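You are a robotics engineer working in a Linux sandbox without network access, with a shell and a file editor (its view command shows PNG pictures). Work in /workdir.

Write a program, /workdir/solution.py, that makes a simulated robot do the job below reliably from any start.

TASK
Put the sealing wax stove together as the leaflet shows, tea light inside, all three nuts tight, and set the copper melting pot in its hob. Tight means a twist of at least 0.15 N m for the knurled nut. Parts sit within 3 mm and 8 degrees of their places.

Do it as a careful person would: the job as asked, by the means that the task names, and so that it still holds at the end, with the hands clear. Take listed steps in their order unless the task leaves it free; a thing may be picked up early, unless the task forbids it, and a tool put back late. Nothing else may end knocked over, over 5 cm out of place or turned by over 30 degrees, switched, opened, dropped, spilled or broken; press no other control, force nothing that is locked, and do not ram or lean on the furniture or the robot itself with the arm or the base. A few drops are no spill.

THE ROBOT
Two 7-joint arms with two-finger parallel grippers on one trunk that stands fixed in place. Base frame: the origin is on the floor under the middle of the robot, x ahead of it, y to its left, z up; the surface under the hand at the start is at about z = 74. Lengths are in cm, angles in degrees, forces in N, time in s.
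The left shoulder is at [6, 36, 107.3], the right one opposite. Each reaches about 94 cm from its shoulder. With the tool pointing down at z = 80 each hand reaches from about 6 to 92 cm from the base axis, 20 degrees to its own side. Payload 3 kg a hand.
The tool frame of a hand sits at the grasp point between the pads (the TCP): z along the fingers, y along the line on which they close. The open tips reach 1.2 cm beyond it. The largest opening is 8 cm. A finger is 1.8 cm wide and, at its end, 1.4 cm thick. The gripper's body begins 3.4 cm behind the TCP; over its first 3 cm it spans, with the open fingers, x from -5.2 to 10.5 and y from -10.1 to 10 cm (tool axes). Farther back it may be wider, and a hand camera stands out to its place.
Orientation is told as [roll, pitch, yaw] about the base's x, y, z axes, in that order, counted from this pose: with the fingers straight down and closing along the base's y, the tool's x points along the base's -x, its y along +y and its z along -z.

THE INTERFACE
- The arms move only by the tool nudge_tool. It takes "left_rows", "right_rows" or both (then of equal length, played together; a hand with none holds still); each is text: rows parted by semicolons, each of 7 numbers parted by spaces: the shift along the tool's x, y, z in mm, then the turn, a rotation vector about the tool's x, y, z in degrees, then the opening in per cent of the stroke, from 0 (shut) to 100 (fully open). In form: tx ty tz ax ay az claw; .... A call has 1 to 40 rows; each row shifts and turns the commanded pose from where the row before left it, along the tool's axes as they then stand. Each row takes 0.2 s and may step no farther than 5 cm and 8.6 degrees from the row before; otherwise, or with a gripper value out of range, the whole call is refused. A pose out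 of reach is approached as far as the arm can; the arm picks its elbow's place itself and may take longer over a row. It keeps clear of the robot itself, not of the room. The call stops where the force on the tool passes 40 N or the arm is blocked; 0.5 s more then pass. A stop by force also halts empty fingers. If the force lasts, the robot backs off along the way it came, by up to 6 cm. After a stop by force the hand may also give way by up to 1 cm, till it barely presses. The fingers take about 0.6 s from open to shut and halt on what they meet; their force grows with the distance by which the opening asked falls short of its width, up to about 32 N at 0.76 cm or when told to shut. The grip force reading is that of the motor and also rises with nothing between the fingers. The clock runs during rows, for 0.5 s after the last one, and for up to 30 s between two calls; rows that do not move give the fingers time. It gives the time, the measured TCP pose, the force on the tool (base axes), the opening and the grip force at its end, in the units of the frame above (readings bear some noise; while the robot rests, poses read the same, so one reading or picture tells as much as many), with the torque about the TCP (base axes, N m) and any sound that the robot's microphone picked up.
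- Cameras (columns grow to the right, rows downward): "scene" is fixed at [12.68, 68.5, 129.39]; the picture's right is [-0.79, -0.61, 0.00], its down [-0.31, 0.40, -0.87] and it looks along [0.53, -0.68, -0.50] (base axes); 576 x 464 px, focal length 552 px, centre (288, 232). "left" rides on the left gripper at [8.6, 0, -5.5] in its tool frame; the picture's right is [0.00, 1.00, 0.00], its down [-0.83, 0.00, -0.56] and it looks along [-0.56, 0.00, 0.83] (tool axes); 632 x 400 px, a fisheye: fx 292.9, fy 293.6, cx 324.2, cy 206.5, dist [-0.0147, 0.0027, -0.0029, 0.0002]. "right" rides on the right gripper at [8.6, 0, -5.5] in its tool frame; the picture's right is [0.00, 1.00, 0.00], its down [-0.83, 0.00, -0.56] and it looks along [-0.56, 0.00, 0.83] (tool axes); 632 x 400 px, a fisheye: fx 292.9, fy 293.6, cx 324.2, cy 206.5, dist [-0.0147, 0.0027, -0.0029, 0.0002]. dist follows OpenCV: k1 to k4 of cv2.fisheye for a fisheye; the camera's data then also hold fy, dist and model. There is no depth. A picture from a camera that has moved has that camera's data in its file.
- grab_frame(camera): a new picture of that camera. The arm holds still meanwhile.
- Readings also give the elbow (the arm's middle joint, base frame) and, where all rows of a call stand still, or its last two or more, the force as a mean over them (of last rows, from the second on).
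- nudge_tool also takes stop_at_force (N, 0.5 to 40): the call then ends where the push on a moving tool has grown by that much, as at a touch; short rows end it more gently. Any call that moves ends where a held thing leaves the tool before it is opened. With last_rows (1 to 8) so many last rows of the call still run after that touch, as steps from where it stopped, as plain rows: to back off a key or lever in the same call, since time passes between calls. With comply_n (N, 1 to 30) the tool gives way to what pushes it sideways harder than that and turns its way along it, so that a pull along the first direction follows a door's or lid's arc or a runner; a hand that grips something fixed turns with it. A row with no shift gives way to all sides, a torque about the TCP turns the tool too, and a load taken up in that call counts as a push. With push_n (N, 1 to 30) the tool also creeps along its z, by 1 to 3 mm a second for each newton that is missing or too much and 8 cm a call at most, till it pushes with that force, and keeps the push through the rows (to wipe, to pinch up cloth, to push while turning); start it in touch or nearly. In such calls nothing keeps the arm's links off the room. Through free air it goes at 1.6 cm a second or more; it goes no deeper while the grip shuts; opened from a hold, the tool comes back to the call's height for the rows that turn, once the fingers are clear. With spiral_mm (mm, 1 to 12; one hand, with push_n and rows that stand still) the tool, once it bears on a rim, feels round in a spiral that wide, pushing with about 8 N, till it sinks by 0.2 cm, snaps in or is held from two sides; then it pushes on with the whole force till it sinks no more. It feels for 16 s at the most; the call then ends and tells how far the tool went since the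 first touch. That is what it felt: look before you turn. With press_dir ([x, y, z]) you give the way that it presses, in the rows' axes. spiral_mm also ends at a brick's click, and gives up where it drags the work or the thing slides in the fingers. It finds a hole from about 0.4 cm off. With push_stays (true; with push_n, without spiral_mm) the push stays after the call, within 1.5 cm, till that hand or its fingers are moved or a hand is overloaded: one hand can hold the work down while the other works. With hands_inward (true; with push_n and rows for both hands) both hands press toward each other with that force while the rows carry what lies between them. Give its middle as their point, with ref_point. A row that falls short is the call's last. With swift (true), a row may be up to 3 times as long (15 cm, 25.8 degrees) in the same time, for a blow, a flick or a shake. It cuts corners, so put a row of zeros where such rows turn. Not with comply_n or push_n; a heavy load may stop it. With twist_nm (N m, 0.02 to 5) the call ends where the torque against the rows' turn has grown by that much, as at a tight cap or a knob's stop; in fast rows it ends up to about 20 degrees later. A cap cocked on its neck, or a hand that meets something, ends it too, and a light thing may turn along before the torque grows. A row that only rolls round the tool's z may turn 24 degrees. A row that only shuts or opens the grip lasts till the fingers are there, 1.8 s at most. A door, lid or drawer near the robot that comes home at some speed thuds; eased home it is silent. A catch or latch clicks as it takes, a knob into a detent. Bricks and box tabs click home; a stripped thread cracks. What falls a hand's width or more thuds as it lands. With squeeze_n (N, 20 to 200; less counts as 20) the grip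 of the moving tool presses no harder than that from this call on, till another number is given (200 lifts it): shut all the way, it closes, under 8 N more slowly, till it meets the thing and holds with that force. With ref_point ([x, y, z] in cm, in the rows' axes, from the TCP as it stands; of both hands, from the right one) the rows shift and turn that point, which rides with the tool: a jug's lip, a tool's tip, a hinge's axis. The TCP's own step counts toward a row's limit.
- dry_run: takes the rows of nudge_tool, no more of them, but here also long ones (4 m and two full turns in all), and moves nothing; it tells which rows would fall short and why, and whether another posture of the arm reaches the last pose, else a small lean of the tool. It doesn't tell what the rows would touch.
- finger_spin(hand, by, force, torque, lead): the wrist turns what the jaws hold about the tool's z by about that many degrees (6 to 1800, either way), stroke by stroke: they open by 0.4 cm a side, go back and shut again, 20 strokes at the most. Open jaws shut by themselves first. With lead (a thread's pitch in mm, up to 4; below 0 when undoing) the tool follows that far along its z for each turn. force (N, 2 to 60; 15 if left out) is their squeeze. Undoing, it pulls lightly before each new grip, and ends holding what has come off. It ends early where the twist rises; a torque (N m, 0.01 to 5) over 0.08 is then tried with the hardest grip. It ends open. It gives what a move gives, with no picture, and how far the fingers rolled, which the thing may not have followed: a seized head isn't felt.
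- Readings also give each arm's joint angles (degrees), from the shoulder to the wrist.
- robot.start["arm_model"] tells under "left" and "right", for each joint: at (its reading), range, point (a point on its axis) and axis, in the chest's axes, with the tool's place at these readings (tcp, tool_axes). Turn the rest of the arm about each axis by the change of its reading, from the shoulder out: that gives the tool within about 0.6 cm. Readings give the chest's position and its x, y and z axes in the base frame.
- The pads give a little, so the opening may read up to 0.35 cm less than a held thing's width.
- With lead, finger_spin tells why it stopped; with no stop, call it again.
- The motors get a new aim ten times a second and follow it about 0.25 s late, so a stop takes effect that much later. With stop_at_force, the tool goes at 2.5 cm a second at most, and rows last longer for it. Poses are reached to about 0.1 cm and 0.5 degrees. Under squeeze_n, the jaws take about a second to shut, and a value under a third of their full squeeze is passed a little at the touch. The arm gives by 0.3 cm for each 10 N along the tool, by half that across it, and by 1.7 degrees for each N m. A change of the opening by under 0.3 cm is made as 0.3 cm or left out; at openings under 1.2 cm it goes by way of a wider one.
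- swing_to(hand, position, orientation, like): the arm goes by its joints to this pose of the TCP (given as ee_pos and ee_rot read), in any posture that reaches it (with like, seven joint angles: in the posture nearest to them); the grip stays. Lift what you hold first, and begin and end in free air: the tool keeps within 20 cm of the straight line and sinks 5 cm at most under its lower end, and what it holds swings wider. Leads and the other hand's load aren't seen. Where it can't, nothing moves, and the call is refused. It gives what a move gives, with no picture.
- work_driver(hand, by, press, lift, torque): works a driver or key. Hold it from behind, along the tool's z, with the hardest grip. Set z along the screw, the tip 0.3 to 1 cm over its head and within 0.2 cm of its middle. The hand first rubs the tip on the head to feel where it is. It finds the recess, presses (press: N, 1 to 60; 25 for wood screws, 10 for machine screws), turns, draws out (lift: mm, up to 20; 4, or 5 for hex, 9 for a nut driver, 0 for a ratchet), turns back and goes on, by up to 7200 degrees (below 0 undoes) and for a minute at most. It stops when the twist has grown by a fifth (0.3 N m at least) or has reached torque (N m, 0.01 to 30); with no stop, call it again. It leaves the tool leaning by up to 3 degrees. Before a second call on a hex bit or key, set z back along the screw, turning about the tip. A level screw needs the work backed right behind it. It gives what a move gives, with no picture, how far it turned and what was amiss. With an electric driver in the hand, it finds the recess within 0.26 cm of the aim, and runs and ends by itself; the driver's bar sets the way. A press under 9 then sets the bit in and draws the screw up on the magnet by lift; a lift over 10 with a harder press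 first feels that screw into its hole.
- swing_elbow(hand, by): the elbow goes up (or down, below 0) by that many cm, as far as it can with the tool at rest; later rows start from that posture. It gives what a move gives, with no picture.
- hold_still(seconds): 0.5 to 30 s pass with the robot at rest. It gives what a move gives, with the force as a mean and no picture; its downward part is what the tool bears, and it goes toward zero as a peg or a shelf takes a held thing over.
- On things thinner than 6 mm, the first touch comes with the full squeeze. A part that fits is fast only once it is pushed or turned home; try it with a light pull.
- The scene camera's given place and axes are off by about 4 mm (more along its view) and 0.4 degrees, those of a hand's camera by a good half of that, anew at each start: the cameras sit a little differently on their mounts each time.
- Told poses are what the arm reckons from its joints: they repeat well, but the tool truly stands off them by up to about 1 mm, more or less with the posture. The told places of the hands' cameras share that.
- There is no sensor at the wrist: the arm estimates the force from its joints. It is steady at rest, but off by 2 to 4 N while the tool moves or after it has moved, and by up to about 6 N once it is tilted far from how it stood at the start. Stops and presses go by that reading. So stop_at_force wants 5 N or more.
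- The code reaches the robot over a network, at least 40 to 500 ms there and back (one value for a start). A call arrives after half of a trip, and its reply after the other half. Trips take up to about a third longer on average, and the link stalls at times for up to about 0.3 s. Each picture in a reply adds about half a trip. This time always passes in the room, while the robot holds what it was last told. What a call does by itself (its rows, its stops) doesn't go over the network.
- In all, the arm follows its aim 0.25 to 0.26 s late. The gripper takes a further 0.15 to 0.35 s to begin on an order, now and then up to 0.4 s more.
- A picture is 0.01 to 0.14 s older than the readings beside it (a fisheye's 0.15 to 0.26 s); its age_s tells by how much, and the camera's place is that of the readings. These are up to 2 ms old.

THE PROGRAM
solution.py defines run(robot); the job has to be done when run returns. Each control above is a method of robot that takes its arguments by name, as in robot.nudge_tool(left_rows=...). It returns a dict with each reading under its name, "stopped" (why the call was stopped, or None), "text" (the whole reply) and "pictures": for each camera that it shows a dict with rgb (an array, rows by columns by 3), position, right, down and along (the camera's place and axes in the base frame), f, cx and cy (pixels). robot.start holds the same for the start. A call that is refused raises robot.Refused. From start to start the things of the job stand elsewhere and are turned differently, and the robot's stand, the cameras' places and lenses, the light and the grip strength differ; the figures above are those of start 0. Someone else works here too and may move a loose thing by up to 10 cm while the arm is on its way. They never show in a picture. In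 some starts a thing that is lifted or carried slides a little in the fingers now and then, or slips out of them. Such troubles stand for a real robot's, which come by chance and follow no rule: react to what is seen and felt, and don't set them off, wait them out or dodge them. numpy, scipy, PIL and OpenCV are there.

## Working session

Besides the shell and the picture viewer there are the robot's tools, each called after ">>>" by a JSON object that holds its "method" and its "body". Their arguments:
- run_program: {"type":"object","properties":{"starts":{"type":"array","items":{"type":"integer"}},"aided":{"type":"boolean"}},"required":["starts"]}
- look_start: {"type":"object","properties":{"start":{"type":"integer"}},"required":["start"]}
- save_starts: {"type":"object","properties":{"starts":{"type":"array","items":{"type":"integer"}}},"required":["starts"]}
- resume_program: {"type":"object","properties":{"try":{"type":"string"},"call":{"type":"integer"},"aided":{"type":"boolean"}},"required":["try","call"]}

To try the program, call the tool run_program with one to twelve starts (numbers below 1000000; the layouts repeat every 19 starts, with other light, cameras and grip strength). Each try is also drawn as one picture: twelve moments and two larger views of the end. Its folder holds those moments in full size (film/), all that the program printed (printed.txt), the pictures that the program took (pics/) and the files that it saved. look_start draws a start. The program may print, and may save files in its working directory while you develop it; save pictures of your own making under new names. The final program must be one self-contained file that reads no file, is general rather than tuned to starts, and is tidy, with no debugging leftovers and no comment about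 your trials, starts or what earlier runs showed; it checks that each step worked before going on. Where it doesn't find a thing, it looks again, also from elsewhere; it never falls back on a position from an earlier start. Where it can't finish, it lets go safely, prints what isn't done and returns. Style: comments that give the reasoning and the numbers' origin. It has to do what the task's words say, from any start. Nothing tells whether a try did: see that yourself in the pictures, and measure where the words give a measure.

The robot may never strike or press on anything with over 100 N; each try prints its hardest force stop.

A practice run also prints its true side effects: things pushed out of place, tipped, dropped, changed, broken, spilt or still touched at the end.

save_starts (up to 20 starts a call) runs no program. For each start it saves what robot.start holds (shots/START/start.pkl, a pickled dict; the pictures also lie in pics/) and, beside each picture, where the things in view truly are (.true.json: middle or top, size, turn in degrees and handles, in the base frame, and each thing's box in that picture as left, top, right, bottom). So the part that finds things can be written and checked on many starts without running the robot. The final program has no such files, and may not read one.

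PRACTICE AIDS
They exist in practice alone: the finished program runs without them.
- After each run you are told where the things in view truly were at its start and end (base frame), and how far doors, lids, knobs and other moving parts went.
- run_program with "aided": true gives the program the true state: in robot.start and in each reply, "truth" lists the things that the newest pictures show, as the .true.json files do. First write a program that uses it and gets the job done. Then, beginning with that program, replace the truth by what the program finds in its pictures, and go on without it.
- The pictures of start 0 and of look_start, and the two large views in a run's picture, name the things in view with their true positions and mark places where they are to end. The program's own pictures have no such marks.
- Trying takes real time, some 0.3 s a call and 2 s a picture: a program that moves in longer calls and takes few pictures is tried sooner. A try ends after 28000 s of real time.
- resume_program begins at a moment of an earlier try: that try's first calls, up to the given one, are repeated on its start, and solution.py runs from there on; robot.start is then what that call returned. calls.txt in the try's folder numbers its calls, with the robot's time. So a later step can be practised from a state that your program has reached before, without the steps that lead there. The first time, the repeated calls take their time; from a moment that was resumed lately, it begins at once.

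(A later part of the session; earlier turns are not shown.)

```bash
cd /workdir; sed -n 331,612p src/e_job.py
```

```text
            arm = self.best_arm(part.middle)
            self.examine(arm, part)
            grasp = self.choose_grasp(arm, part, GRIPS[kind].pitches) if part.tilt < 8 else None
            if grasp:
                self.pick(arm, part, grasp)
                return arm
            self.shift(arm, part)
        raise Mishap(f"the {kind} would not come to lie well")

    # ------------------------------------------------------------ the steps

    def choose_site(self):
        """Where to build: flat on the board, and with every stud in upright reach of both hands."""
        def fit_for_work(spots, overhang, reach):
            plate = self.board.point(-6.0, 18.0)
            near = np.max([span(spots, arm.shoulder) for arm in self.arms], 0) < reach
            return near & (self.board.inset(spots) > 6.6 - overhang) & (span(spots, plate) > 13.5)

        if self.base.tilt < 1.5 and fit_for_work(self.base.pos, 0.7, 74.0):
            return self.base.pos
        spots = self.board.point(*np.mgrid[-8:8:0.5, -30:30:0.5].reshape(2, -1))
        spots = spots[fit_for_work(spots, 0.0, 74.5)]
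        if not len(spots):
            raise Mishap("there is no place to build that both hands reach")
        cost = np.max([span(spots, arm.shoulder) for arm in self.arms], 0) / 5
        for part in self.loose:
            gap = span(spots, part.middle) - part.radius
            cost += (gap < 8.5) * (20 if part.kind == "plate" else 2) + ramp(gap, 12, 8.5)
        return spots[cost.argmin()]

    def set_base(self):
        self.site = self.choose_site()
        for part in [p for p in self.loose if span(p.middle, self.site) - p.radius < 8.5 - 1.5 * (p.kind == "plate")]:
            arm = self.best_arm(part.middle)
            self.examine(arm, part)
            self.shift(arm, part)
        if span(self.site, self.base.pos) > 0.5:
            arm = self.best_arm(self.base.pos)
            self.examine(arm, self.base)
            grasp = self.choose_grasp(arm, self.base, (0, -8, -16, -24))
            if grasp is None:
                raise Mishap("the base cannot be gripped where it stands")
            self.pick(arm, self.base, grasp)
            self.stand(arm, [self.site])
            self.calibrate()

    def placing_yaw(self, arm, kind, seat):
        """The tool's yaw for seating the held part."""
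        if kind == "plate":             # its holes over the studs
            yaws = seat.yaw - self.held.carried(LEVEL, righted(self.held)).yaw + np.arange(0, 360, 120)
        elif kind == "tea light":       # the camera's stalk over one stud, the body between the others
            yaws = seat.yaw + np.arange(60, 360, 120)
        elif kind == "pot":             # each finger 30 degrees from the nearest nut
            yaws = seat.yaw + np.arange(0, 360, 60)
        else:
            yaws = np.arange(0, 360, 15)
        obstacles = self.obstacles()
        if kind == "plate":
            obstacles = [c for c in obstacles if span(np.array(c), seat.pos) > 5]
        elif COUNT[kind] == 3:
            obstacles = [c for c in obstacles if span(np.array(c), seat.pos) > 0.5]

        def cost(yaw):
            room = self.room(arm, *tool_for(self.held, seat.pos, yaw), arm.opening + 0.6, obstacles)
            return abs(nearest(yaw - bearing(seat.pos - arm.shoulder), 0)) / 180 - 4 * min(room, 0.4)
        return min(yaws, key=cost)

    def lower_onto(self, arm, kind, stud):
        """Brings the held part over its place and lowers it by feel; tells whether it went home."""
        seat = self.seat(kind, stud)
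        self.carry(arm, at_height(seat.pos, CARRY), self.placing_yaw(arm, kind, seat))
        # Seen from here, the stove's place shares the arm's own error with the held part's.
        self.locate([self.watch(arm)], (9, 7, 5, 3, 2, 2))
        self.unsure = kind, stud
        seat = self.seat(kind, stud)
        yaw = self.placing_yaw(arm, kind, seat)
        entry = BOARD + ENTRY[kind]
        # The holes have 0.8 mm of play and the studs a point, so steps of 1.5 mm leave no gap.
        for hop in [LEVEL, *(0.15 * heading(yaw + np.array([0, 180, 90, 270])))]:
            start = CARRY if kind == "tea light" else entry + 0.6      # the hand must clear the studs
            arm.move(*tool_for(self.held, at_height(seat.pos + hop, start), yaw), step=1.0, exact=True)
            for force in (6, 9):
                met = arm.feel(*tool_for(self.held, seat.pos + hop - 0.25 * UP, yaw), step=0.3, force=force)
                if met:
                    self.watch(arm)
                bottom = self.held.carried(arm.pos, arm.axes).pos[2]
                if bottom < seat.pos[2] + 0.27:
                    return True
                if abs(bottom - entry) < 0.5:
                    break               # it bears on the rim or the stud's tip
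            arm.move(*tool_for(self.held, at_height(seat.pos + hop, max(start, bottom + 0.5)), yaw), step=1.0)
        self.unsure = None
        return False

    def is_seated(self, arm, kind, stud):
        seat = self.seat(kind, stud)
        local = self.base.local(seat.pos)
        place = self.measure(arm, (kind, stud), seat)
        self.unsure = None
        if place is None or abs(place[2] - local[2]) > 0.35:
            return False
        self.mounted[kind, stud] = local
        return True

    def mount(self, kind, stud):
        if self.unsure and self.is_seated(self.best_arm(self.base.pos), kind, stud):
            return
        arm = self.take(kind)
        if not any(self.lower_onto(arm, kind, stud) for _ in range(3)):
            raise Mishap(f"the {kind} would not go into its place")
        self.release(arm, 0.25 if kind == "pot" else 0.55)
        if not self.is_seated(arm, kind, stud):
            raise Mishap(f"the {kind} does not sit in its place")

    # ------------------------------------------------------------ the nuts

    def nut_tcp(self, stud):
        """The fingertips are 0.4 over the plate, so the pads cover the knurl all the way down."""
        return self.base.point(STUDS[stud] + UP * (HOB + 1.6))

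    def around_nut(self, arm, stud, yaw):
        """Brings the open fingers down round a nut."""
        tcp, rpy = self.nut_tcp(stud), np.array([0.0, 0.0, yaw])
        arm.claw = 100 * AROUND_NUT / STROKE
        arm.travel(tcp + 2.5 * UP, rpy, exact=True)
        if arm.feel(tcp, rpy, force=7) and arm.pos[2] > tcp[2] + 0.3:
            raise Mishap("the fingers met something on their way down to the nut")

    def stroke(self, arm, stud, start, sweep, squeeze):
        """Takes a new grip on the nut and turns it; gives the twist that it withstood at the end.

        The arm's torque reading drifts as it moves, but not as the fingers open, so the step in
        it is the twist.
        """
        if abs(arm.rpy[2] - start) > 3:
            arm.roll(arm.rpy[2] - start)
        if np.linalg.norm(arm.pos - self.nut_tcp(stud)) > 0.15 or np.abs(arm.rpy[:2]).max() > 1:
            arm.move(self.nut_tcp(stud), (0, 0, start))
        arm.shut(squeeze)
        if abs(arm.opening - GRIPS["nut"].width) > 0.3:
            raise Mishap("the fingers did not close on the nut")
        if arm.roll(sweep):
            raise Mishap("the hand met something while it turned the nut")
        twist = arm.reading("torque")[2]
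        arm.open(AROUND_NUT)
        return twist - arm.reading("torque")[2]

    def run_down(self, stud):
        """Turns a nut till it is about a turn from the plate. If it bit, it would spin the stove along."""
        key = "nut", stud
        arm = min(self.arms, key=lambda a: span(a.pos, self.base.pos))      # it saw the stove last
        turns = (self.mounted[key][2] - HOB) / PITCH - 1.2
        if turns > 0.2:
            strokes = int(turns * 360 / 260) + 1
            sweep = turns * 360 / strokes
            start = arm.mid_yaw(self.nut_tcp(stud)) + sweep / 2
            self.around_nut(self.use(arm), stud, start)
            for _ in range(strokes):
                self.mounted[key] = self.mounted[key] - UP * PITCH * sweep / 360
                self.stroke(arm, stud, start, sweep, 26)
        place = self.measure(arm, key, Part("nut", self.base.point(self.mounted[key])))
        if place is None:
            raise Mishap("the nut is not to be seen on its stud")
        if place[2] > HOB + 0.4:
            self.mounted[key] = STUDS[stud] + UP * min(place[2] - PITCH, REST["nut"])
            raise Mishap("the nut has not run down its thread")

    def plan_hold(self, stud):
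        """Which hand turns the nut and through which yaws, and how the other holds the stove.

        The holding hand leans far away from the turning one, camera outward, and presses on
        another nut with the edge of its shut fingertips. There a pillar bears the push; anywhere
        else it would tip the loose plate against the turning nut and jam it.
        """
        tcp, plans = self.nut_tcp(stud), []
        for other in {0, 1, 2} - {stud}:
            spot = self.base.point(self.mounted["nut", other] + UP * 1.4)
            obstacles = [c for c in self.obstacles() if span(np.array(c), spot) > 0.5]
            for worker, helper in (self.arms, self.arms[::-1]):
                if worker.slack(tcp, LEVEL) < 0.7:
                    continue
                yaws = worker.mid_yaw(tcp) + np.arange(-130, 131, 10)
                for outward in helper.sign * np.arange(50, 151, 10):
                    aside = abs(nearest(outward - bearing(spot - tcp), 0))
                    for pitch in (-62, -52) if aside < 50 else ():
                        rpy = np.array([0.0, pitch, outward + 180])
                        press = spot - tool_axes(rpy) @ (0.9, 0, 1.2)
                        if self.room(helper, press, rpy, 0.0, obstacles) < 0.6:
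                            continue
                        free = hand_gaps(hand_points(press, rpy, 0.0), tcp, yaws) > 1.0
                        runs = np.split(np.arange(len(yaws)), np.flatnonzero(np.diff(free)) + 1)
                        for low, high in (yaws[r[[0, -1]]] for r in runs if free[r[0]] and len(r) > 4):
                            merit = min(high - low, 90) + 5 * min(worker.slack(tcp, LEVEL), 4)
                            merit -= aside / 3 + abs(abs(outward) - 105) / 2
                            plans.append((merit, Hold(worker, low, high, helper, press, rpy)))
        if not plans:
            raise Mishap("the stove cannot be held where it stands")
        return max(plans, key=lambda plan: plan[0])[1]

    def tighten(self, stud):
        """Turns on till the pads slip on the knurl, which they do at 0.2 to 0.3 N m."""
        self.inspect(self.use(self.plan_hold(stud).worker))
        worker, low, high, helper, press, rpy = self.plan_hold(stud)
        sweep = min(high - low, 90)
        self.around_nut(self.use(worker), stud, (low + high) / 2)
        # The holding hand leans only once it is well away from the wall.
        outside = press - 10 * heading(rpy[2]) + 7 * UP
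        upright = (at_height(press - 16 * heading(rpy[2]), 95.0) + (0, 6 * helper.sign, 0), rpy * (0, 0.4, 1))
        helper.claw = 0.0
        helper.move(press + 1.2 * UP, rpy, via=[upright, (outside, rpy)], exact=True)
        helper.feel(press - 0.6 * UP, rpy, step=0.2)
        firm = turned = 0
        try:
            helper.send(helper.rest(3), push_n=12, push_stays=True, press_dir=(helper.axes.T @ -UP).round(3).tolist())
            while firm < 2 and turned < 3 * 360:
                if abs(helper.pos[2] - press[2]) > 0.7:
                    raise Mishap("the holding hand does not rest on its nut")
                angle = 30 if firm else sweep
                firm += self.stroke(worker, stud, (low + high + angle) / 2, angle, 200) > TIGHT
                turned += angle
        finally:
            worker.open(AROUND_NUT)
            helper.move(helper.pos + 1.5 * UP, step=0.5)
            helper.move(helper.home, LEVEL, via=[(outside, rpy), upright])
        if firm < 2:
            raise Mishap("the nut does not come tight")
        self.mounted["nut", stud] = STUDS[stud] + UP * HOB

    # ------------------------------------------------------------ the whole

    def free_hands(self):
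        """Puts down what is still held and draws both hands up."""
        arm = self.holder
        if arm and abs(arm.opening - GRIPS[self.held.kind].width) < 0.3:
            spots = [self.site] if self.held.kind == "base" else self.free_spots(arm, self.held.carried(arm.pos, arm.axes))
            self.stand(arm, spots)
        self.held = self.holder = None
        for arm in self.arms:
            if arm.pos[2] < TRAVEL - 1:
                if arm.claw == 0 and arm.opening > 0.3:
                    arm.open(arm.opening + 1.0)
                arm.move(at_height(arm.pos, TRAVEL), step=1.5)

    def attempt(self, name, step, *details, tries=5):
        """Does a step; after a mishap it frees the hands, looks at everything anew and tries again."""
        for count in range(tries):
            try:
                if count:
                    self.free_hands()
                if count or self.site is None:
                    self.survey()
                return step(*details)
            except Mishap as mishap:
                print(f"{name}: {mishap}")
        raise GiveUp(name)

    def steps(self):
        """The leaflet's order."""
        steps = [("base", self.set_base), ("tea light", self.mount, "tea light", 0)]
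        steps += [(f"pillar {k + 1}", self.mount, "pillar", k) for k in range(3)]
        steps += [("hob plate", self.mount, "plate", 0)]
        for k in range(3):
            steps += [(f"nut {k + 1}", self.mount, "nut", k), (f"running down nut {k + 1}", self.run_down, k)]
        steps += [(f"tightening nut {k + 1}", self.tighten, k) for k in range(3)]
        return steps + [("melting pot", self.mount, "pot", 0)]


def run(robot):
    job = Job(robot)
    steps = job.steps()
    try:
        while steps:
            job.attempt(*steps[0])
            steps.pop(0)
    except GiveUp:
        pass
    try:
        job.free_hands()
        job.use(None)
    except Mishap as mishap:
        print(f"taking the hands away: {mishap}")
    print("Not done: " + ", ".join(step[0] for step in steps) if steps else "The stove is built.")
```

```bash
cd /workdir; cat runs/017_start23/trace.txt | cut -c1-190 | grep -v "STOP" | head -150
```

```text
   0.0 == base call 0
  24.3   elbow left [32.32, 24.49, 122.82]
  47.1 calib [array([-0.29,  0.19, -0.06,  0.08,  0.47, -0.17]), array([ 0.  ,  0.2 , -0.11, -0.01,  0.11, -0.03])] err [-0.05  0.02  0.05] tilt 0/0 dyaw -0.2
  47.1 survey pla(63,12|0.91) tea(75,-37|0.94) pot(62,-41|0.91) nut(62,-27|0.96) pil(60,27|0.89) nut(54,-36|0.83 t53) nut(79,-19|0.77) pil(66,29|0.84) pil(79,11|0.69)
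  47.1  site [61.25 -6.   74.9 ] base [67.74 -5.58 74.9 ]
  47.1   elbow right [30.9, -30.52, 127.7]
  63.8  examine right base [67.73 -5.59 74.92] err [-0.07  0.01  0.07] tilt 0/0 dyaw -0.0
  63.8  pick base [64.9  -1.96 82.42] [ 0.    0.   37.95]
  73.5  picked, hover support 0.85
  77.2  watch pic 19 op 0.57  err [-0.03  0.02 -0.02] tilt 0/0 dyaw -0.0
  81.3   feel True left 0.37 [-0.8 -0.5 -1.3] [ 0.16 -0.1   0.07]
  84.3  stood at [58.43 -2.41 84.78]
 100.1   elbow left [28.01, 24.11, 128.3]
 126.2 calib [array([-0.26,  0.21, -0.04,  0.13,  0.3 , -0.06]), array([ 0.01,  0.17, -0.1 ,  0.16,  0.1 , -0.37])] err [-0.05 -0.08  0.05] tilt 0/0 dyaw 0.2
 126.2 == tea light call 81
 134.8  examine right tea light [ 75.15 -37.52  74.9 ] err [-0.05 -0.02 -0.  ] tilt 0/0
 134.8  pick tea light [ 75.06 -37.52  77.  ] [ 0 -6  0]
 144.8  picked, hover support 0.65
 150.6  watch pic 35 op 3.67  err [ 0.   -0.05  0.01] tilt 0/0
 150.6  locate 0.87 err [-0.04 -0.09  0.05] tilt 0/0 dyaw 0.2
 160.1   feel False left 0.25 [-0.6  0.3  3.6] [-0.11 -0.17  0.05]
 160.1  lowered True [61.26 -6.03 78.68] [ 0.2 -5.9 68.2] high -0.00
 168.1  inspect right 0.88 [61.25 -5.98] 8 err [-0.05 -0.08  0.05] tilt 0/0 dyaw 0.2
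 168.1  measure ('tea light', 0) 0.80 [-0.03  0.1   0.32]
 168.1 == pillar 1 call 105
 177.2  examine left pillar [78.85 11.   74.9 ] err [0.05 0.   0.  ] tilt 0/0
 177.2  pick pillar [78.85 11.   78.7 ] [  0   0 345]
 187.1  picked, hover support 0.95
 192.3  watch pic 41 op 1.38  err [ 0.01 -0.04 -0.08] tilt 0/0
 192.3  locate 0.93 err [ 0.02 -0.06  0.05] tilt 0/0 dyaw -0.2
 201.2   feel True left 0.24 [-0.6  1.   1.1] [-0.14 -0.22  0.  ]
 201.2  watch pic 42 op 1.35  err [ 0.    0.01 -0.01] tilt 0/0
 201.2  lowered True [65.87 -5.36 80.93] [ -0.5   0.1 -29.9] high -0.01
 210.2  inspect left 0.89 [61.34 -5.98] 8 err [ 0.04 -0.08  0.05] tilt 0/0 dyaw -0.5
 210.2  measure ('pillar', 0) 0.82 [ 0.02 -0.08 -0.  ]
 210.2 == pillar 2 call 132
 216.4  examine left pillar [60.45 26.5  74.9 ] err [0.05 0.   0.  ] tilt 0/0
 216.4  pick pillar [60.45 26.5  78.7 ] [0 0 0]
 225.8  picked, hover support 0.95
 230.4  watch pic 48 op 1.38  err [ 0.05 -0.04 -0.04] tilt 0/0
 230.4  locate 0.83 err [ 0.06 -0.1   0.05] tilt 0/0 dyaw -0.4
 239.2   feel False left 0.26 [-2.7  2.   2. ] [-0.09 -0.22  0.03]
 239.2  lowered True [58.58 -2.37 80.94] [  0.2  -0.1 -30.1] high 0.01
 247.9  inspect left 0.89 [61.36 -5.99] 7 err [ 0.06 -0.09  0.05] tilt 0/0 dyaw -0.7
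 247.9  measure ('pillar', 1) 0.88 [0.03 0.03 0.07]
 247.9 == pillar 3 call 156
 254.3  examine left pillar [66.44 28.7  74.9 ] err [0.04 0.   0.  ] tilt 0/0
 254.3  pick pillar [66.44 28.7  78.7 ] [0 0 0]
 264.4  picked, hover support 0.85
 270.4  watch pic 54 op 1.30  err [ 0.04 -0.01  0.1 ] tilt 0/0
 270.4  locate 0.84 err [ 0.06 -0.1   0.05] tilt 0/0 dyaw -0.8
 279.5   feel True left 0.29 [0.2 0.7 0.7] [-0.09 -0.04  0.01]
 279.5  watch pic 55 op 1.30  err [ 0.07 -0.09  0.04] tilt 0/0
 279.5  lowered True [ 59.64 -10.26  80.97] [  0.   0. -45.] high 0.04
 288.5  inspect left 0.89 [61.37 -6.01] 8 err [ 0.07 -0.11  0.05] tilt 0/0 dyaw -0.4
 288.5  measure ('pillar', 2) 0.85 [ 0.08 -0.05  0.01]
 288.5 == hob plate call 182
 294.2  examine left plate [63.   12.02 76.36] err [0.01 0.02 0.06] tilt 0/0 dyaw -0.1
 294.2  pick plate [64.84 15.19 76.86] [  0.     0.   -30.14]
 305.1  picked, hover support 0.90
 307.9  watch pic 61 op 4.32  err [ 0.04 -0.    0.13] tilt 0/0 dyaw 0.3
 307.9  locate 0.93 err [ 0.07 -0.1   0.05] tilt 0/0 dyaw -0.7
 313.4   feel True left 0.75 [ 0.2 -0.1 -0.1] [ 0.13 -0.05 -0.07]
 313.4  watch pic 62 op 4.32  err [-0.04 -0.05  0.1 ] tilt 0/0 dyaw 0.3
 314.9   feel False left 0.31 [-2.   1.7  4.7] [-0.04 -0.14 -0.04]
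 314.9  lowered True [62.83 -2.65 82.24] [ -0.2  -0.5 -22.6] high 0.06
 323.4  inspect left 0.78 [61.4  -5.98] 8 err [ 0.1  -0.08  0.05] tilt 0/0 dyaw 0.0
 323.4  measure ('plate', 0) 0.73 [0.07 0.   0.06]
 323.4 == nut 1 call 207
 332.4  examine right nut [ 62.04 -26.67  74.9 ] err [-0.06  0.03 -0.  ] tilt 0/0
 332.4  pick nut [ 62.04 -26.67  76.35] [ 0  0 15]
 343.6  picked, hover support 0.89
 348.8  watch pic 68 op 2.35  err [-0.11  0.02  0.01] tilt 0/0
 348.8  locate 0.73 err [ 0.06 -0.08  0.05] tilt 0/0 dyaw 0.7
 353.7   feel True left 0.69 [-0.1 -0.5  1.9] [-0.03 -0.05  0.  ]
 353.7  watch pic 69 op 2.35  err [-0.12 -0.07 -0.06] tilt 0/0
 359.5   feel True left 0.73 [-0.1 -0.3  1.3] [-0.03  0.    0.07]
 359.5  watch pic 70 op 2.35  err [-0.1   0.02 -0.02] tilt 0/0
 363.4   feel False left 0.22 [-0.4  0.7  5.5] [-0.2  -0.01  0.24]
 363.4  lowered True [65.86 -5.37 84.08] [ 0.   0.2 29.9] high -0.03
 371.9  inspect right 0.76 [61.32 -5.98] 8 err [ 0.02 -0.08  0.05] tilt 0/0 dyaw 0.2
 371.9  measure ('nut', 0) 0.81 [-0.03 -0.01 -0.06]
 371.9 == running down nut 1 call 243
 387.8   stroke 247 twist 0.02 [-0.2  0.8  1.7] 
 396.2   stroke 247 twist 0.02 [0.1 1.2 1.3] 
 404.5   stroke 247 twist 0.01 [0.3 1.  2. ] 
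 412.7   stroke 247 twist 0.06 [0.5 0.3 1.4] 
 421.0   stroke 247 twist -0.05 [0.2 0.7 1.6] 
 428.9   stroke 247 twist -0.03 [1.  0.6 2. ] 
 438.1   stroke 247 twist 0.05 [0.1 0.4 1.4] nut [ 0.13  0.   -0.8 ] rel 46 base 37
 444.1  inspect right 0.77 [61.3  -5.88] 8 err [-0.1  -0.08  0.05] tilt 0/0 dyaw 0.6
 444.1  measure ('nut', 0) 0.80 [ 0.04  0.08 -0.03]
 444.1 == nut 2 call 280
 449.9  examine right nut [ 79.49 -19.4   74.9 ] err [-0.01  0.    0.  ] tilt 0/0
 449.9  pick nut [ 79.49 -19.4   76.35] [ 0  0 15]
 461.3  picked, hover support 0.90
 466.6  watch pic 78 op 2.35  err [ 0.02 -0.04  0.01] tilt 0/0
 466.6  locate 0.68 err [-0.02 -0.04  0.05] tilt 0/0 dyaw 0.3
 469.8   feel True left 0.25 [-0.7  1.6  1.5] [-0.04 -0.2   0.07]
 469.8  watch pic 79 op 2.35  err [-0.05 -0.06  0.  ] tilt 0/0
 469.8  lowered True [58.54 -2.16 84.06] [ 0.   0.  29.9] high 0.00
 478.3  inspect right 0.77 [61.25 -5.82] 7 err [-0.05 -0.02  0.05] tilt 0/0 dyaw -0.2
 478.3  measure ('nut', 1) 0.71 [-0.12 -0.    0.18]
 478.3 == running down nut 2 call 304
 494.0   stroke 247 twist 0.01 [1.  0.8 1.7] 
 502.3   stroke 247 twist 0.03 [0.4 0.3 1.2] 
 510.6   stroke 247 twist 0.02 [1.  1.7 1.6] 
 520.1   stroke 247 twist 0.01 [-0.6  1.2  0.8] 
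 528.3   stroke 247 twist 0.01 [0.6 1.7 1.8] 
 538.2   stroke 247 twist -0.17 [0.4 0.  1.9] 
 546.5   stroke 247 twist -0.06 [-0.2  0.6  1.5] nut [ 0.    0.16 -0.8 ] rel 323 base 37
 552.5  inspect right 0.76 [61.16 -5.74] 6 err [-0.04 -0.04  0.05] tilt 0/0 dyaw -0.5
 552.5  measure ('nut', 1) 0.69 [-0.08  0.07  0.24]
 552.5 == nut 3 call 339
 558.8  examine right nut [ 54.21 -36.31  74.65] err [-0.01 -0.02  0.02] tilt 48/46
 558.8  pick nut [ 53.23 -36.34  75.97] [  0.   -24.     1.58]
 570.0  picked, hover support 0.90
 575.0  watch pic 87 op 2.35  err [ 0.   -0.05 -0.07] tilt 0/2
 578.9   feel True left 0.27 [-1.1  2.1  1. ] [-0.15 -0.23  0.22]
 581.6  stood at [ 57.07 -36.01  79.04]
 587.9  examine right nut [ 56.71 -35.99  74.9 ] err [0.01 0.01 0.  ] tilt 0/0
 587.9  pick nut [ 56.71 -35.99  76.35] [0 0 0]
 598.8  picked, hover support 0.93
 604.1  watch pic 91 op 2.35  err [ 0.04 -0.02 -0.02] tilt 0/0
 604.1  locate 0.68 err [-0.05 -0.02  0.05] tilt 0/0 dyaw -0.8
 607.5   feel True left 0.22 [1.6 0.  2.5] [0.06 0.12 0.11]
 607.5  watch pic 92 op 2.35  err [ 0.    0.03 -0.03] tilt 0/0
 607.5  lowered True [59.33 -9.95 84.07] [ 0.   0.1 30.1] high -0.03
 616.0  inspect right 0.78 [61.15 -5.79] 6 err [-0.05 -0.09  0.05] tilt 0/0 dyaw 0.4
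 616.0  measure ('nut', 2) 0.95 [ 0.03 -0.09  0.08]
 616.0 == running down nut 3 call 382
 632.1   stroke 247 twist 0.04 [1.  0.9 1.7] 
 640.2   stroke 247 twist 0.01 [-0.4 -0.4  1.5] 
 648.3   stroke 247 twist 0.06 [ 0.5 -0.2  0.9] 
 656.4   stroke 247 twist 0.01 [ 0.3 -0.5  1.6] 
 665.7   stroke 247 twist -0.01 [ 0.8  0.3 -0.4] 
 674.0   stroke 247 twist -0.01 [-1.7  1.2  2. ] 
 682.3   stroke 247 twist 0.01 [1. 1. 2.] nut [ 0.03 -0.13 -0.83] rel 92 base 36
 688.3  inspect right 0.77 [61.11 -5.94] 7 err [-0.09 -0.04  0.05] tilt 0/0 dyaw 0.6
 688.3  measure ('nut', 2) 0.93 [-0.02 -0.13  0.11]
 688.3 == tightening nut 1 call 419
 688.3  hold left [ 58.87 -10.65  84.98] [  0. -62.  50.] -170.0 -90.0
 698.5  inspect left 0.84 [61.2  -5.94] 6 err [ 0.   -0.04  0.05] tilt 0/0 dyaw 0.2
 698.5  hold left [ 58.94 -10.63  84.98] [  0. -62.  50.] -170.0 -90.0
 721.2   stroke 80 twist -0.02 [-0.8  0.4 -0.9] nut [ 0.08  0.07 -0.7 ] rel 325 base 36
 726.2   stroke 80 twist -0.04 [-0.7  1.8 -1. ] nut [ 0.04  0.03 -0.78] rel 245 base 36
 731.7   stroke 80 twist -0.02 [-0.9  0.4 -0.2] nut [ 0.07  0.02 -0.8 ] rel 166 base 36
 736.9   stroke 80 twist 0.05 [-1.3  0.8 -0.8] nut [ 0.08  0.04 -0.82] rel 85 base 36
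 742.2   stroke 80 twist 0.00 [-0.6  0.2 -0.5] nut [ 0.08  0.02 -0.81] rel 5 base 36
 747.4   stroke 80 twist 0.16 [-1.7  0.1 -1. ] nut [ 0.02  0.01 -0.9 ] rel 304 base 36
```

```bash
cd /workdir; for s in 23 25 19 31; do echo "#### $s"; awk '/== tightening nut 1/{f=1} f' runs/017_start$s/trace.txt | grep -v "inspect\|STOP force" | sed 's/nut \[[^]]*\]//; s/  */ /g' | cut -c1-150 | head -75; done
```

```text
#### 23
 688.3 == tightening nut 1 call 419
 688.3 hold left [ 58.87 -10.65 84.98] [ 0. -62. 50.] -170.0 -90.0
 698.5 hold left [ 58.94 -10.63 84.98] [ 0. -62. 50.] -170.0 -90.0
 712.9 #432 STOP row 9 (right hand): fo 
 721.2 stroke 80 twist -0.02 [-0.8 0.4 -0.9] rel 325 base 36
 726.2 stroke 80 twist -0.04 [-0.7 1.8 -1. ] rel 245 base 36
 731.7 stroke 80 twist -0.02 [-0.9 0.4 -0.2] rel 166 base 36
 736.9 stroke 80 twist 0.05 [-1.3 0.8 -0.8] rel 85 base 36
 742.2 stroke 80 twist 0.00 [-0.6 0.2 -0.5] rel 5 base 36
 747.4 stroke 80 twist 0.16 [-1.7 0.1 -1. ] rel 304 base 36
 752.6 stroke 80 twist 0.33 [-2.5 -0.7 0.4] rel 304 base 35
 757.3 stroke 30 twist 0.17 [-1.3 -0.7 -0.2] rel 304 base 35
 762.1 stroke 30 twist 0.06 [-1.8 1. -1. ] rel 303 base 36
 766.5 stroke 30 twist 0.16 [-1.5 -0.9 0.2] rel 303 base 36
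 771.1 stroke 30 twist 0.10 [-1.2 -0.5 0.2] rel 303 base 35
 775.4 stroke 30 twist 0.09 [0.4 0. 0.6] rel 303 base 35
 779.8 stroke 30 twist 0.22 [-1.6 0.9 -0.5] rel 303 base 35
 786.9 == tightening nut 2 call 501
 786.9 hold left [ 59.35 -10.78 84.98] [ 0. -62. 90.] -131.0 -51.0
 794.0 hold left [ 59.33 -10.64 84.98] [ 0. -62. 90.] -131.0 -51.0
 808.8 #512 STOP row 11 (right hand): f 
 817.6 stroke 80 twist -0.01 [-2. 1.8 0.5] rel 243 base 35
 822.7 stroke 80 twist -0.02 [-0.5 -0.2 0.7] rel 162 base 36
 829.3 stroke 80 twist 0.00 [-0.3 1. -0.5] rel 82 base 36
 834.6 stroke 80 twist -0.03 [-1.1 0.8 -0.7] rel 1 base 36
 840.4 stroke 80 twist 0.01 [-0.6 -0.2 0.9] rel 280 base 36
 845.5 stroke 80 twist 0.39 [ 0.2 0.5 -0.9] rel 216 base 34
 849.9 stroke 30 twist 0.19 [-0.8 -1.2 -0.4] rel 215 base 35
 857.8 == tightening nut 3 call 552
 857.8 hold right [58.52 -1.43 84.86] [ 0. -62. 280.] 61.0 141.0
 869.3 hold right [58.51 -1.36 84.86] [ 0. -62. 280.] 61.0 141.0
 882.5 #564 STOP row 11 (left hand): fo 
 891.1 stroke 80 twist -0.02 [0.3 0.6 2.6] rel 12 base 34
 896.3 stroke 80 twist -0.01 [0.6 2. 1.4] rel 292 base 34
 901.4 stroke 80 twist 0.01 [ 1.3 1.1 -0.2] rel 212 base 34
 906.7 stroke 80 twist 0.02 [0.7 1.2 1.4] rel 132 base 34
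 912.2 stroke 80 twist 0.06 [0.4 0.5 2.4] rel 51 base 34
 917.6 stroke 80 twist 0.29 [-0.1 -0.2 1.6] rel 345 base 34
 922.9 stroke 30 twist 0.29 [0.6 1.5 1. ] rel 341 base 33
 931.9 == melting pot call 604
 938.6 examine right pot [ 62.62 -40.94 74.9 ] err [-0.08 -0.04 0. ] tilt 0/0
 938.6 pick pot [ 62.62 -40.94 77.4 ] [0 0 0]
 949.5 picked, hover support 0.88
 955.3 watch pic 106 op 4.13 err [-0.01 -0.05 -0.02] tilt 0/0
 955.3 locate 0.75 err [-0.05 -0.03 0.05] tilt 0/0 dyaw 0.7
 959.1 #623 STOP row 6 (right hand): fo 
 960.8 feel True left 0.69 [-1. 1.5 1.4] [-0.21 -0.2 0.09]
 960.8 watch pic 107 op 4.13 err [-0.03 -0.03 -0.06] tilt 0/0
 964.0 #628 STOP row 5 (right hand): fo 
 965.6 feel True left 0.82 [0.3 0.6 1.7] [-0.17 -0.14 0.02]
 965.6 watch pic 108 op 4.10 err [-0. -0.04 -0.03] tilt 0/0
 969.8 feel False left 0.10 [-1. 0.7 5.2] [-0.12 -0.09 0.06]
 969.8 lowered True [61.18 -5.8 83.61] [ 0. -0.2 3.7] high -0.15
 977.4 measure ('pot', 0) 0.73 [-0.23 0.05 0.12]
#### 25
 716.2 == tightening nut 1 call 404
 716.2 hold left [60.79 3.68 84.98] [ 0. -62. 90.] -128.0 -48.0
 726.9 hold left [60.71 3.65 84.98] [ 0. -62. 90.] -128.0 -48.0
 741.6 #417 STOP row 9 (right hand): fo 
 750.2 stroke 80 twist 0.04 [-0.5 1.1 -2.3] rel 113 base -96
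 756.0 stroke 80 twist 0.00 [-0.8 0.4 0.5] rel 33 base -96
 761.6 stroke 80 twist 0.08 [-1.5 1. -2.9] rel 312 base -96
 767.7 stroke 80 twist -0.02 [-0.2 1. -0.7] rel 228 base -95
 774.9 stroke 80 twist -0.04 [ 0. 1.3 -1.1] rel 149 base -96
 780.4 stroke 80 twist 0.09 [ 0.3 1.4 -0.7] rel 90 base -97
 786.1 stroke 80 twist 0.13 [-0.3 1.3 -1.7] rel 90 base -97
 791.8 stroke 80 twist 0.12 [-0.3 1.2 -1. ] rel 89 base -96
 797.4 stroke 80 twist 0.06 [-0.4 1.7 0.4] rel 90 base -97
 803.3 stroke 80 twist 0.16 [-0.1 0.7 -1.8] rel 89 base -96
 808.9 stroke 80 twist 0.16 [ 0. 0.6 -2.1] rel 89 base -97
 814.5 stroke 80 twist 0.09 [ 0.7 0.9 -2.6] rel 89 base -97
 820.0 stroke 80 twist 0.22 [-1.3 1.6 -2. ] rel 89 base -97
 825.2 stroke 30 twist 0.00 [-0.2 2. -1.3] rel 89 base -97
 829.8 stroke 30 twist 0.07 [ 0.3 0.9 -1.8] rel 88 base -96
 839.4 !! MISHAP in tighten the nut does not come tight pic 94 call 498 [(array([61.65, 12.22, 83.62]), array([ -0.4, -0.1, -103.3]), 3.79), (array([ 
 852.1 survey pot(75,-17|0.95)
 852.1 hold left [60.54 3.73 84.98] [ 0. -62. 70.] -148.0 -68.0
 862.6 hold left [60.56 3.74 84.98] [ 0. -62. 70.] -148.0 -68.0
 877.5 #519 STOP row 9 (right hand): fo 
 887.2 stroke 80 twist 0.22 [ 1.4 0.6 -0.7] rel 88 base -96
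 892.2 stroke 30 twist 0.23 [-0.5 1.3 -0.8] rel 88 base -95
 901.4 == tightening nut 2 call 535
 901.4 hold right [61.59 12.9 84.86] [ 0. -62. 270.] 51.0 131.0
 913.6 hold right [61.62 12.97 84.86] [ 0. -62. 270.] 51.0 131.0
 928.0 #548 STOP row 10 (left hand): fo 
 937.0 stroke 80 twist -0.02 [ 0.8 -0.8 -0.1] rel 161 base -95
 942.8 stroke 80 twist -0.01 [-0.1 -1.8 -0.3] rel 81 base -95
 948.4 stroke 80 twist -0.02 [ 0.8 -0.4 0.3] rel 1 base -96
 953.6 stroke 80 twist 0.01 [ 2.4 -0.7 -3.1] rel 281 base -96
 959.0 stroke 80 twist 0.00 [ 0.1 -0.7 -0.7] rel 200 base -96
 964.4 stroke 80 twist 0.28 [ 1.8 -0.3 -1.6] rel 137 base -96
 969.8 stroke 30 twist 0.39 [ 0.6 -2.9 -1.9] rel 135 base -96
 979.4 == tightening nut 3 call 588
 979.4 hold right [61.13 12.74 84.86] [ 0. -62. 320.] 100.0 180.0
 985.5 hold right [61.33 12.8 84.86] [ 0. -62. 310.] 90.0 170.0
1002.0 #600 STOP row 10 (left hand): fo 
1011.0 stroke 80 twist -0.09 [-0.2 -0.6 -1.4] rel 169 base -96
1016.6 stroke 80 twist -0.06 [-0.1 -0.5 0.2] rel 89 base -96
1022.3 stroke 80 twist -0.10 [-1.1 -0.9 -1. ] rel 9 base -96
1027.9 stroke 80 twist -0.01 [ 0.6 -0.8 0.4] rel 289 base -96
1033.5 stroke 80 twist -0.02 [ 0.8 -1.4 -2.1] rel 208 base -96
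1039.1 stroke 80 twist 0.09 [ 2. -0.5 -2.1] rel 145 base -96
1044.5 stroke 80 twist 0.09 [ 0.6 -1.9 -1.6] rel 143 base -96
1049.9 stroke 80 twist 0.16 [1. 0.2 0.2] rel 144 base -97
1055.6 stroke 80 twist 0.22 [ 0.6 -0.5 0.8] rel 143 base -97
1060.7 stroke 30 twist 0.42 [ 0.3 -1.1 0.1] rel 143 base -97
1069.3 == melting pot call 655
1076.0 examine right pot [ 75.34 -16.51 74.9 ] err [ 0.14 -0.01 0. ] tilt 0/0
1076.0 pick pot [ 75.34 -16.51 77.4 ] [ 0 0 15]
1087.5 picked, hover support 0.94
1093.2 watch pic 108 op 4.13 err [ 0.13 -0.01 -0.01] tilt 0/1
1093.2 locate 0.68 err [ 0.1 -0.03 0.05] tilt 0/0 dyaw 0.2
1099.2 feel False left 0.19 [-1.1 -0.6 4.7] [-0.19 -0.13 -0.1 ]
1099.2 lowered True [63.66 8.11 83.69] [ 0.5 -0.3 53.4] high -0.06
1108.1 measure ('pot', 0) 0.81 [-0.01 0.09 0.15]
#### 19
 818.0 == tightening nut 1 call 460
 818.0 hold left [73.69 -3.75 84.98] [ 0. -62. 90.] -130.0 -50.0
 829.1 hold left [73.6 -3.75 84.98] [ 0. -62. 90.] -130.0 -50.0
 841.9 #471 STOP row 10 (right hand): f 
 850.8 stroke 80 twist 0.06 [ 2.4 -0.3 2.7] rel 151 base 96
 856.6 stroke 80 twist 0.02 [ 2. -1.6 -0.3] rel 70 base 96
 862.4 stroke 80 twist 0.01 [ 2.4 -0.4 0.5] rel 350 base 96
 868.2 stroke 80 twist 0.03 [ 1.5 -1.1 0.1] rel 270 base 96
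 874.1 stroke 80 twist 0.00 [ 1.6 -1.8 0.1] rel 189 base 96
 879.9 stroke 80 twist 0.28 [ 0.6 -0.5 1.6] rel 121 base 96
 885.3 stroke 30 twist 0.22 [ 2.2 -1.3 1.6] rel 117 base 96
 895.1 == tightening nut 2 call 511
 895.1 hold right [73. 5.41 84.86] [ 0. -62. 250.] 36.0 96.0
 906.5 hold right [73.04 5.45 84.86] [ 0. -62. 250.] 36.0 96.0
 921.3 #524 STOP row 10 (left hand): fo 
 931.4 stroke 60 twist 0.06 [1. 0.1 0.4] rel 260 base 96
 936.8 stroke 60 twist 0.04 [-0.6 0.5 -0.6] rel 198 base 96
 942.0 stroke 60 twist -0.01 [-0.6 0.5 -0.5] rel 137 base 96
 947.2 stroke 60 twist -0.02 [-0.4 0.5 1.5] rel 76 base 96
 952.2 stroke 60 twist -0.07 [ 2. 0.1 -0.9] rel 16 base 96
 957.6 stroke 60 twist 0.03 [ 0. 0.3 -0.8] rel 315 base 96
 964.5 stroke 60 twist -0.07 [-0.2 1.3 0.7] rel 254 base 96
 970.9 stroke 60 twist 0.09 [-1.4 0.5 -0.9] rel 217 base 96
 976.5 stroke 60 twist 0.08 [-1.8 0. 0.9] rel 216 base 96
 981.9 stroke 60 twist 0.07 [0.4 0.2 0.6] rel 216 base 96
 987.4 stroke 60 twist -0.07 [-1.1 1.2 -2.8] rel 217 base 96
 992.8 stroke 60 twist 0.10 [-0.6 -0.1 -0.4] rel 216 base 96
 998.6 stroke 60 twist 0.07 [-0.7 -0.7 -0.4] rel 216 base 96
1005.3 stroke 60 twist 0.03 [ 0.1 -0.3 -0.5] rel 216 base 95
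1010.6 stroke 60 twist 0.10 [-1.6 -0.5 0.2] rel 216 base 95
1015.8 stroke 60 twist 0.12 [-1.1 0.8 0.5] rel 215 base 95
1021.2 stroke 60 twist 0.06 [0.8 1.4 0.4] rel 215 base 95
1026.7 stroke 60 twist 0.20 [-1.6 0.5 -0.8] rel 215 base 95
1037.1 !! MISHAP in tighten the nut does not come tight pic 112 call 623 [(array([ 55.93, 36.05, 101.93]), array([-0.1, -0.3, 0. ]), 0.0), (array([66.
1048.0 survey pot(60,-18|0.92)
1048.0 hold right [72.96 5.4 84.86] [ 0. -62. 250.] 36.0 96.0
1060.5 hold right [73.1 5.41 84.86] [ 0. -62. 250.] 36.0 96.0
1074.4 #644 STOP row 10 (left hand): fo 
1083.4 stroke 60 twist 0.14 [-0.5 -0.1 0.3] rel 216 base 94
1088.8 stroke 60 twist -0.04 [-1.7 0.1 -1.6] rel 215 base 94
1094.0 stroke 60 twist 0.05 [-0.3 0.8 -0.7] rel 215 base 94
1099.4 stroke 60 twist 0.20 [-0.9 1.6 0.2] rel 215 base 94
1104.8 stroke 30 twist 0.28 [-0.6 0.6 -0.1] rel 215 base 94
1115.2 == tightening nut 3 call 674
1115.2 hold right [72.77 5.44 84.86] [ 0. -62. 280.] 61.0 141.0
1121.9 hold right [72.75 5.39 84.86] [ 0. -62. 280.] 61.0 141.0
1136.8 #684 STOP row 10 (left hand): fo 
1146.0 stroke 80 twist 0.04 [-0.1 -1.3 0.8] rel 173 base 94
1151.9 stroke 80 twist 0.01 [-0.4 -0.9 1.5] rel 93 base 94
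1157.7 stroke 80 twist -0.05 [-0.1 0.4 -1.7] rel 13 base 94
1163.5 stroke 80 twist 0.01 [-0.4 0.2 0. ] rel 293 base 94
1169.0 stroke 80 twist -0.05 [-0.7 0. 0. ] rel 214 base 93
1175.0 stroke 80 twist 0.04 [-0.5 0. -1.5] rel 157 base 93
1181.0 stroke 80 twist 0.03 [-0.6 0.2 -0.9] rel 157 base 93
1186.8 stroke 80 twist 0.11 [-1.2 0.2 -0.2] rel 157 base 93
1192.6 stroke 80 twist 0.00 [-0.3 0.2 0.1] rel 156 base 93
1198.4 stroke 80 twist -0.06 [-0.3 1.6 -0.9] rel 156 base 93
1204.2 stroke 80 twist -0.03 [-2. 1.3 0.6] rel 156 base 93
1210.0 stroke 80 twist 0.02 [0.2 0.4 0. ] rel 156 base 93
1215.8 stroke 80 twist 0.00 [-0.2 0.9 0. ] rel 156 base 93
1221.6 stroke 80 twist -0.03 [-0.8 0.5 0.6] rel 156 base 93
1231.2 !! MISHAP in tighten the nut does not come tight pic 120 call 759 [(array([ 55.87, 36.02, 101.91]), array([0. , 0. , 0.4]), 0.0), (array([73.37
1242.5 survey pot(60,-18|0.94)
1242.5 hold right [72.63 5.39 84.86] [ 0. -62. 280.] 61.0 141.0
1255.5 hold right [72.76 5.41 84.86] [ 0. -62. 280.] 61.0 141.0
1270.9 #781 STOP row 10 (left hand): fo 
1280.0 stroke 80 twist -0.01 [-1.5 0.7 -0.1] rel 156 base 92
1285.6 stroke 80 twist -0.02 [-2.4 0.5 0.9] rel 155 base 92
1291.6 stroke 80 twist -0.09 [ 0.1 -0.1 -0.4] rel 155 base 92
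1297.6 stroke 80 twist 0.04 [-0.5 1.8 -0.5] rel 155 base 92
1303.4 stroke 80 twist 0.17 [ 0.2 0.9 -1.2] rel 155 base 92
1309.3 stroke 80 twist 0.03 [-1.8 0. 0. ] rel 156 base 91
1316.6 stroke 80 twist -0.08 [0.5 1.5 0.7] rel 156 base 91
1322.4 stroke 80 twist 0.04 [-0.1 1.2 -0.5] rel 156 base 91
1328.3 stroke 80 twist -0.05 [-0.7 -0.5 0.2] rel 156 base 91
#### 31
1096.3 == tightening nut 1 call 573
1096.3 hold left [62.94 -3.28 84.98] [ 0. -62. 70.] -152.0 -72.0
1108.5 hold left [62.96 -3.31 84.98] [ 0. -62. 70.] -152.0 -72.0
1125.0 #586 STOP row 9 (right hand): fo 
1134.7 stroke 80 twist -0.01 [ 0.4 1.1 -0.7] rel 343 base 2
1141.0 stroke 80 twist -0.02 [-0.9 0.7 0.6] rel 263 base 2
1149.1 stroke 80 twist 0.01 [-0.4 1. -0.3] rel 184 base 2
1156.9 stroke 80 twist -0.01 [-0.5 1.3 0.1] rel 103 base 2
1163.4 stroke 80 twist -0.11 [ 1.1 -0.7 -0.8] rel 23 base 2
1169.9 stroke 80 twist 0.02 [-1.3 -0.1 -1.1] rel 328 base 2
1176.7 stroke 80 twist 0.04 [-0.6 -0.4 0.6] rel 328 base 2
1183.3 stroke 80 twist 0.08 [1. 0.6 0.5] rel 328 base 2
1189.8 stroke 80 twist 0.04 [0.7 1.3 0.5] rel 328 base 1
1196.3 stroke 80 twist -0.03 [ 0.1 -0.8 1.3] rel 327 base 2
1203.1 stroke 80 twist -0.02 [0.1 0. 0.2] rel 328 base 2
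1209.8 stroke 80 twist 0.10 [ 1.2 2.1 -0.5] rel 327 base 2
1216.3 stroke 80 twist 0.13 [-1.1 -0.9 -1.4] rel 327 base 2
1222.8 stroke 80 twist -0.03 [ 0.6 0.8 -0.5] rel 327 base 2
1233.0 !! MISHAP in tighten the nut does not come tight pic 139 call 661 [(array([66.94, 4.34, 83.72]), array([ -0.3, 0.1, -152.4]), 3.85), (array([ 5
1234.8 elbow left [29.59, 25.99, 127.58]
1250.3 survey pot(78,-32|0.94)
1250.3 hold left [62.94 -3.24 84.98] [ 0. -62. 70.] -152.0 -72.0
1260.4 hold left [63.05 -3.26 84.98] [ 0. -62. 70.] -152.0 -72.0
1276.8 #683 STOP row 9 (right hand): fo 
1286.5 stroke 80 twist 0.03 [-0.1 -0.3 0.7] rel 327 base 2
1293.2 stroke 80 twist 0.04 [-0.3 1.7 -0.3] rel 327 base 2
1299.8 stroke 80 twist 0.08 [-0.3 1.3 -0.9] rel 327 base 2
1306.5 stroke 80 twist 0.04 [ 1.2 1.1 -0.1] rel 326 base 2
1314.6 stroke 80 twist -0.07 [ 0.3 1.2 -0.1] rel 326 base 2
1321.1 stroke 80 twist 0.04 [-0.5 2.1 1.1] rel 326 base 2
1327.7 stroke 80 twist 0.12 [ 0.4 1.9 -1.4] rel 327 base 2
1334.0 stroke 80 twist 0.05 [ 0.5 -0.8 -0.8] rel 327 base 1
1340.5 stroke 80 twist 0.09 [-1.3 1.1 0.8] rel 327 base 1
1346.8 stroke 80 twist 0.05 [-0.1 0.5 -0.2] rel 326 base 1
1353.3 stroke 80 twist 0.04 [-0.7 -0.4 -0.4] rel 326 base 1
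1359.7 stroke 80 twist -0.01 [ 0.4 1. -0.3] rel 326 base 1
1366.2 stroke 80 twist 0.04 [0.9 0.5 0.8] rel 326 base 1
1372.6 stroke 80 twist 0.10 [-0.3 -0.2 -0.6] rel 326 base 1
1382.8 !! MISHAP in tighten the nut does not come tight pic 145 call 758 [(array([66.96, 4.36, 83.72]), array([ 0. , 0. , -152.5]), 3.81), (array([ 55
1398.5 survey pot(78,-32|0.94)
1398.5 hold left [63.01 -3.04 84.98] [ 0. -62. 70.] -152.0 -72.0
1408.8 hold left [63.09 -3.04 84.98] [ 0. -62. 70.] -152.0 -72.0
1425.2 #779 STOP row 10 (right hand): f 
1435.2 stroke 80 twist 0.22 [ 0.6 -0.4 0.1] rel 325 base 1
1441.7 stroke 30 twist 0.09 [-1.8 -1.1 0.7] rel 326 base 1
1447.3 stroke 30 twist 0.17 [-0.2 0. 1.5] rel 326 base 1
1453.4 stroke 30 twist 0.09 [ 0.8 1.2 -1.2] rel 326 base 1
1460.7 stroke 30 twist 0.06 [ 0. -1. 1.1] rel 325 base 2
1466.4 stroke 30 twist 0.09 [-0.3 0.9 -0.4] rel 325 base 2
1472.2 stroke 30 twist -0.02 [0.5 0.3 0.5] rel 325 base 2
1477.9 stroke 30 twist -0.06 [0.7 0.1 0.6] rel 325 base 2
1484.2 stroke 30 twist 0.13 [0.1 1.8 1.1] rel 325 base 2
1490.0 stroke 30 twist 0.06 [-1.2 -1.2 0.9] rel 325 base 2
1495.8 stroke 30 twist 0.03 [ 0. 0.3 -0.2] rel 325 base 2
1501.7 stroke 30 twist 0.23 [-1.6 -1.1 0.2] rel 325 base 2
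1511.8 == tightening nut 2 call 845
1511.8 hold right [67.29 5.15 84.86] [ 0. -62. 260.] 45.0 115.0
1524.3 hold right [67.51 5.24 84.86] [ 0. -62. 240.] 15.0 95.0
1539.6 #857 STOP row 9 (left hand): for 
1549.5 stroke 80 twist 0.02 [1.6 0.1 1.7] rel 269 base 1
1556.0 stroke 80 twist 0.01 [ 0.3 -0.1 -0.1] rel 189 base 1
1562.7 stroke 80 twist -0.04 [ 0.4 -0.3 -0.7] rel 109 base 1
1569.2 stroke 80 twist -0.02 [1.8 0.8 0.7] rel 29 base 1
1575.9 stroke 80 twist -0.04 [ 0.3 -0.1 0.3] rel 308 base 1
1582.5 stroke 80 twist -0.01 [0.3 0.3 1.5] rel 240 base 1
1589.0 stroke 80 twist -0.05 [1.6 0.1 0. ] rel 229 base 1
1595.3 stroke 80 twist 0.00 [2.2 0.4 1.7] rel 228 base 1
1601.8 stroke 80 twist 0.04 [1.5 1.1 2. ] rel 228 base 1
1608.5 stroke 80 twist 0.07 [1. 1.5 0.5] rel 228 base 1
1615.0 stroke 80 twist 0.00 [-0.1 -0.1 -0.3] rel 228 base 1
1621.5 stroke 80 twist -0.01 [ 2. -0.4 1.1] rel 228 base 1
1628.2 stroke 80 twist -0.01 [1. 0.4 0.1] rel 228 base 1
1634.7 stroke 80 twist 0.01 [ 1.3 -0.7 0.2] rel 228 base 1
1646.0 !! MISHAP in tighten the nut does not come tight pic 153 call 932 [(array([ 55.92, 35.87, 102.11]), array([ 0.5, -0.1, 0.2]), 0.0), (array([63.
1658.0 survey pot(78,-32|0.75)
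```

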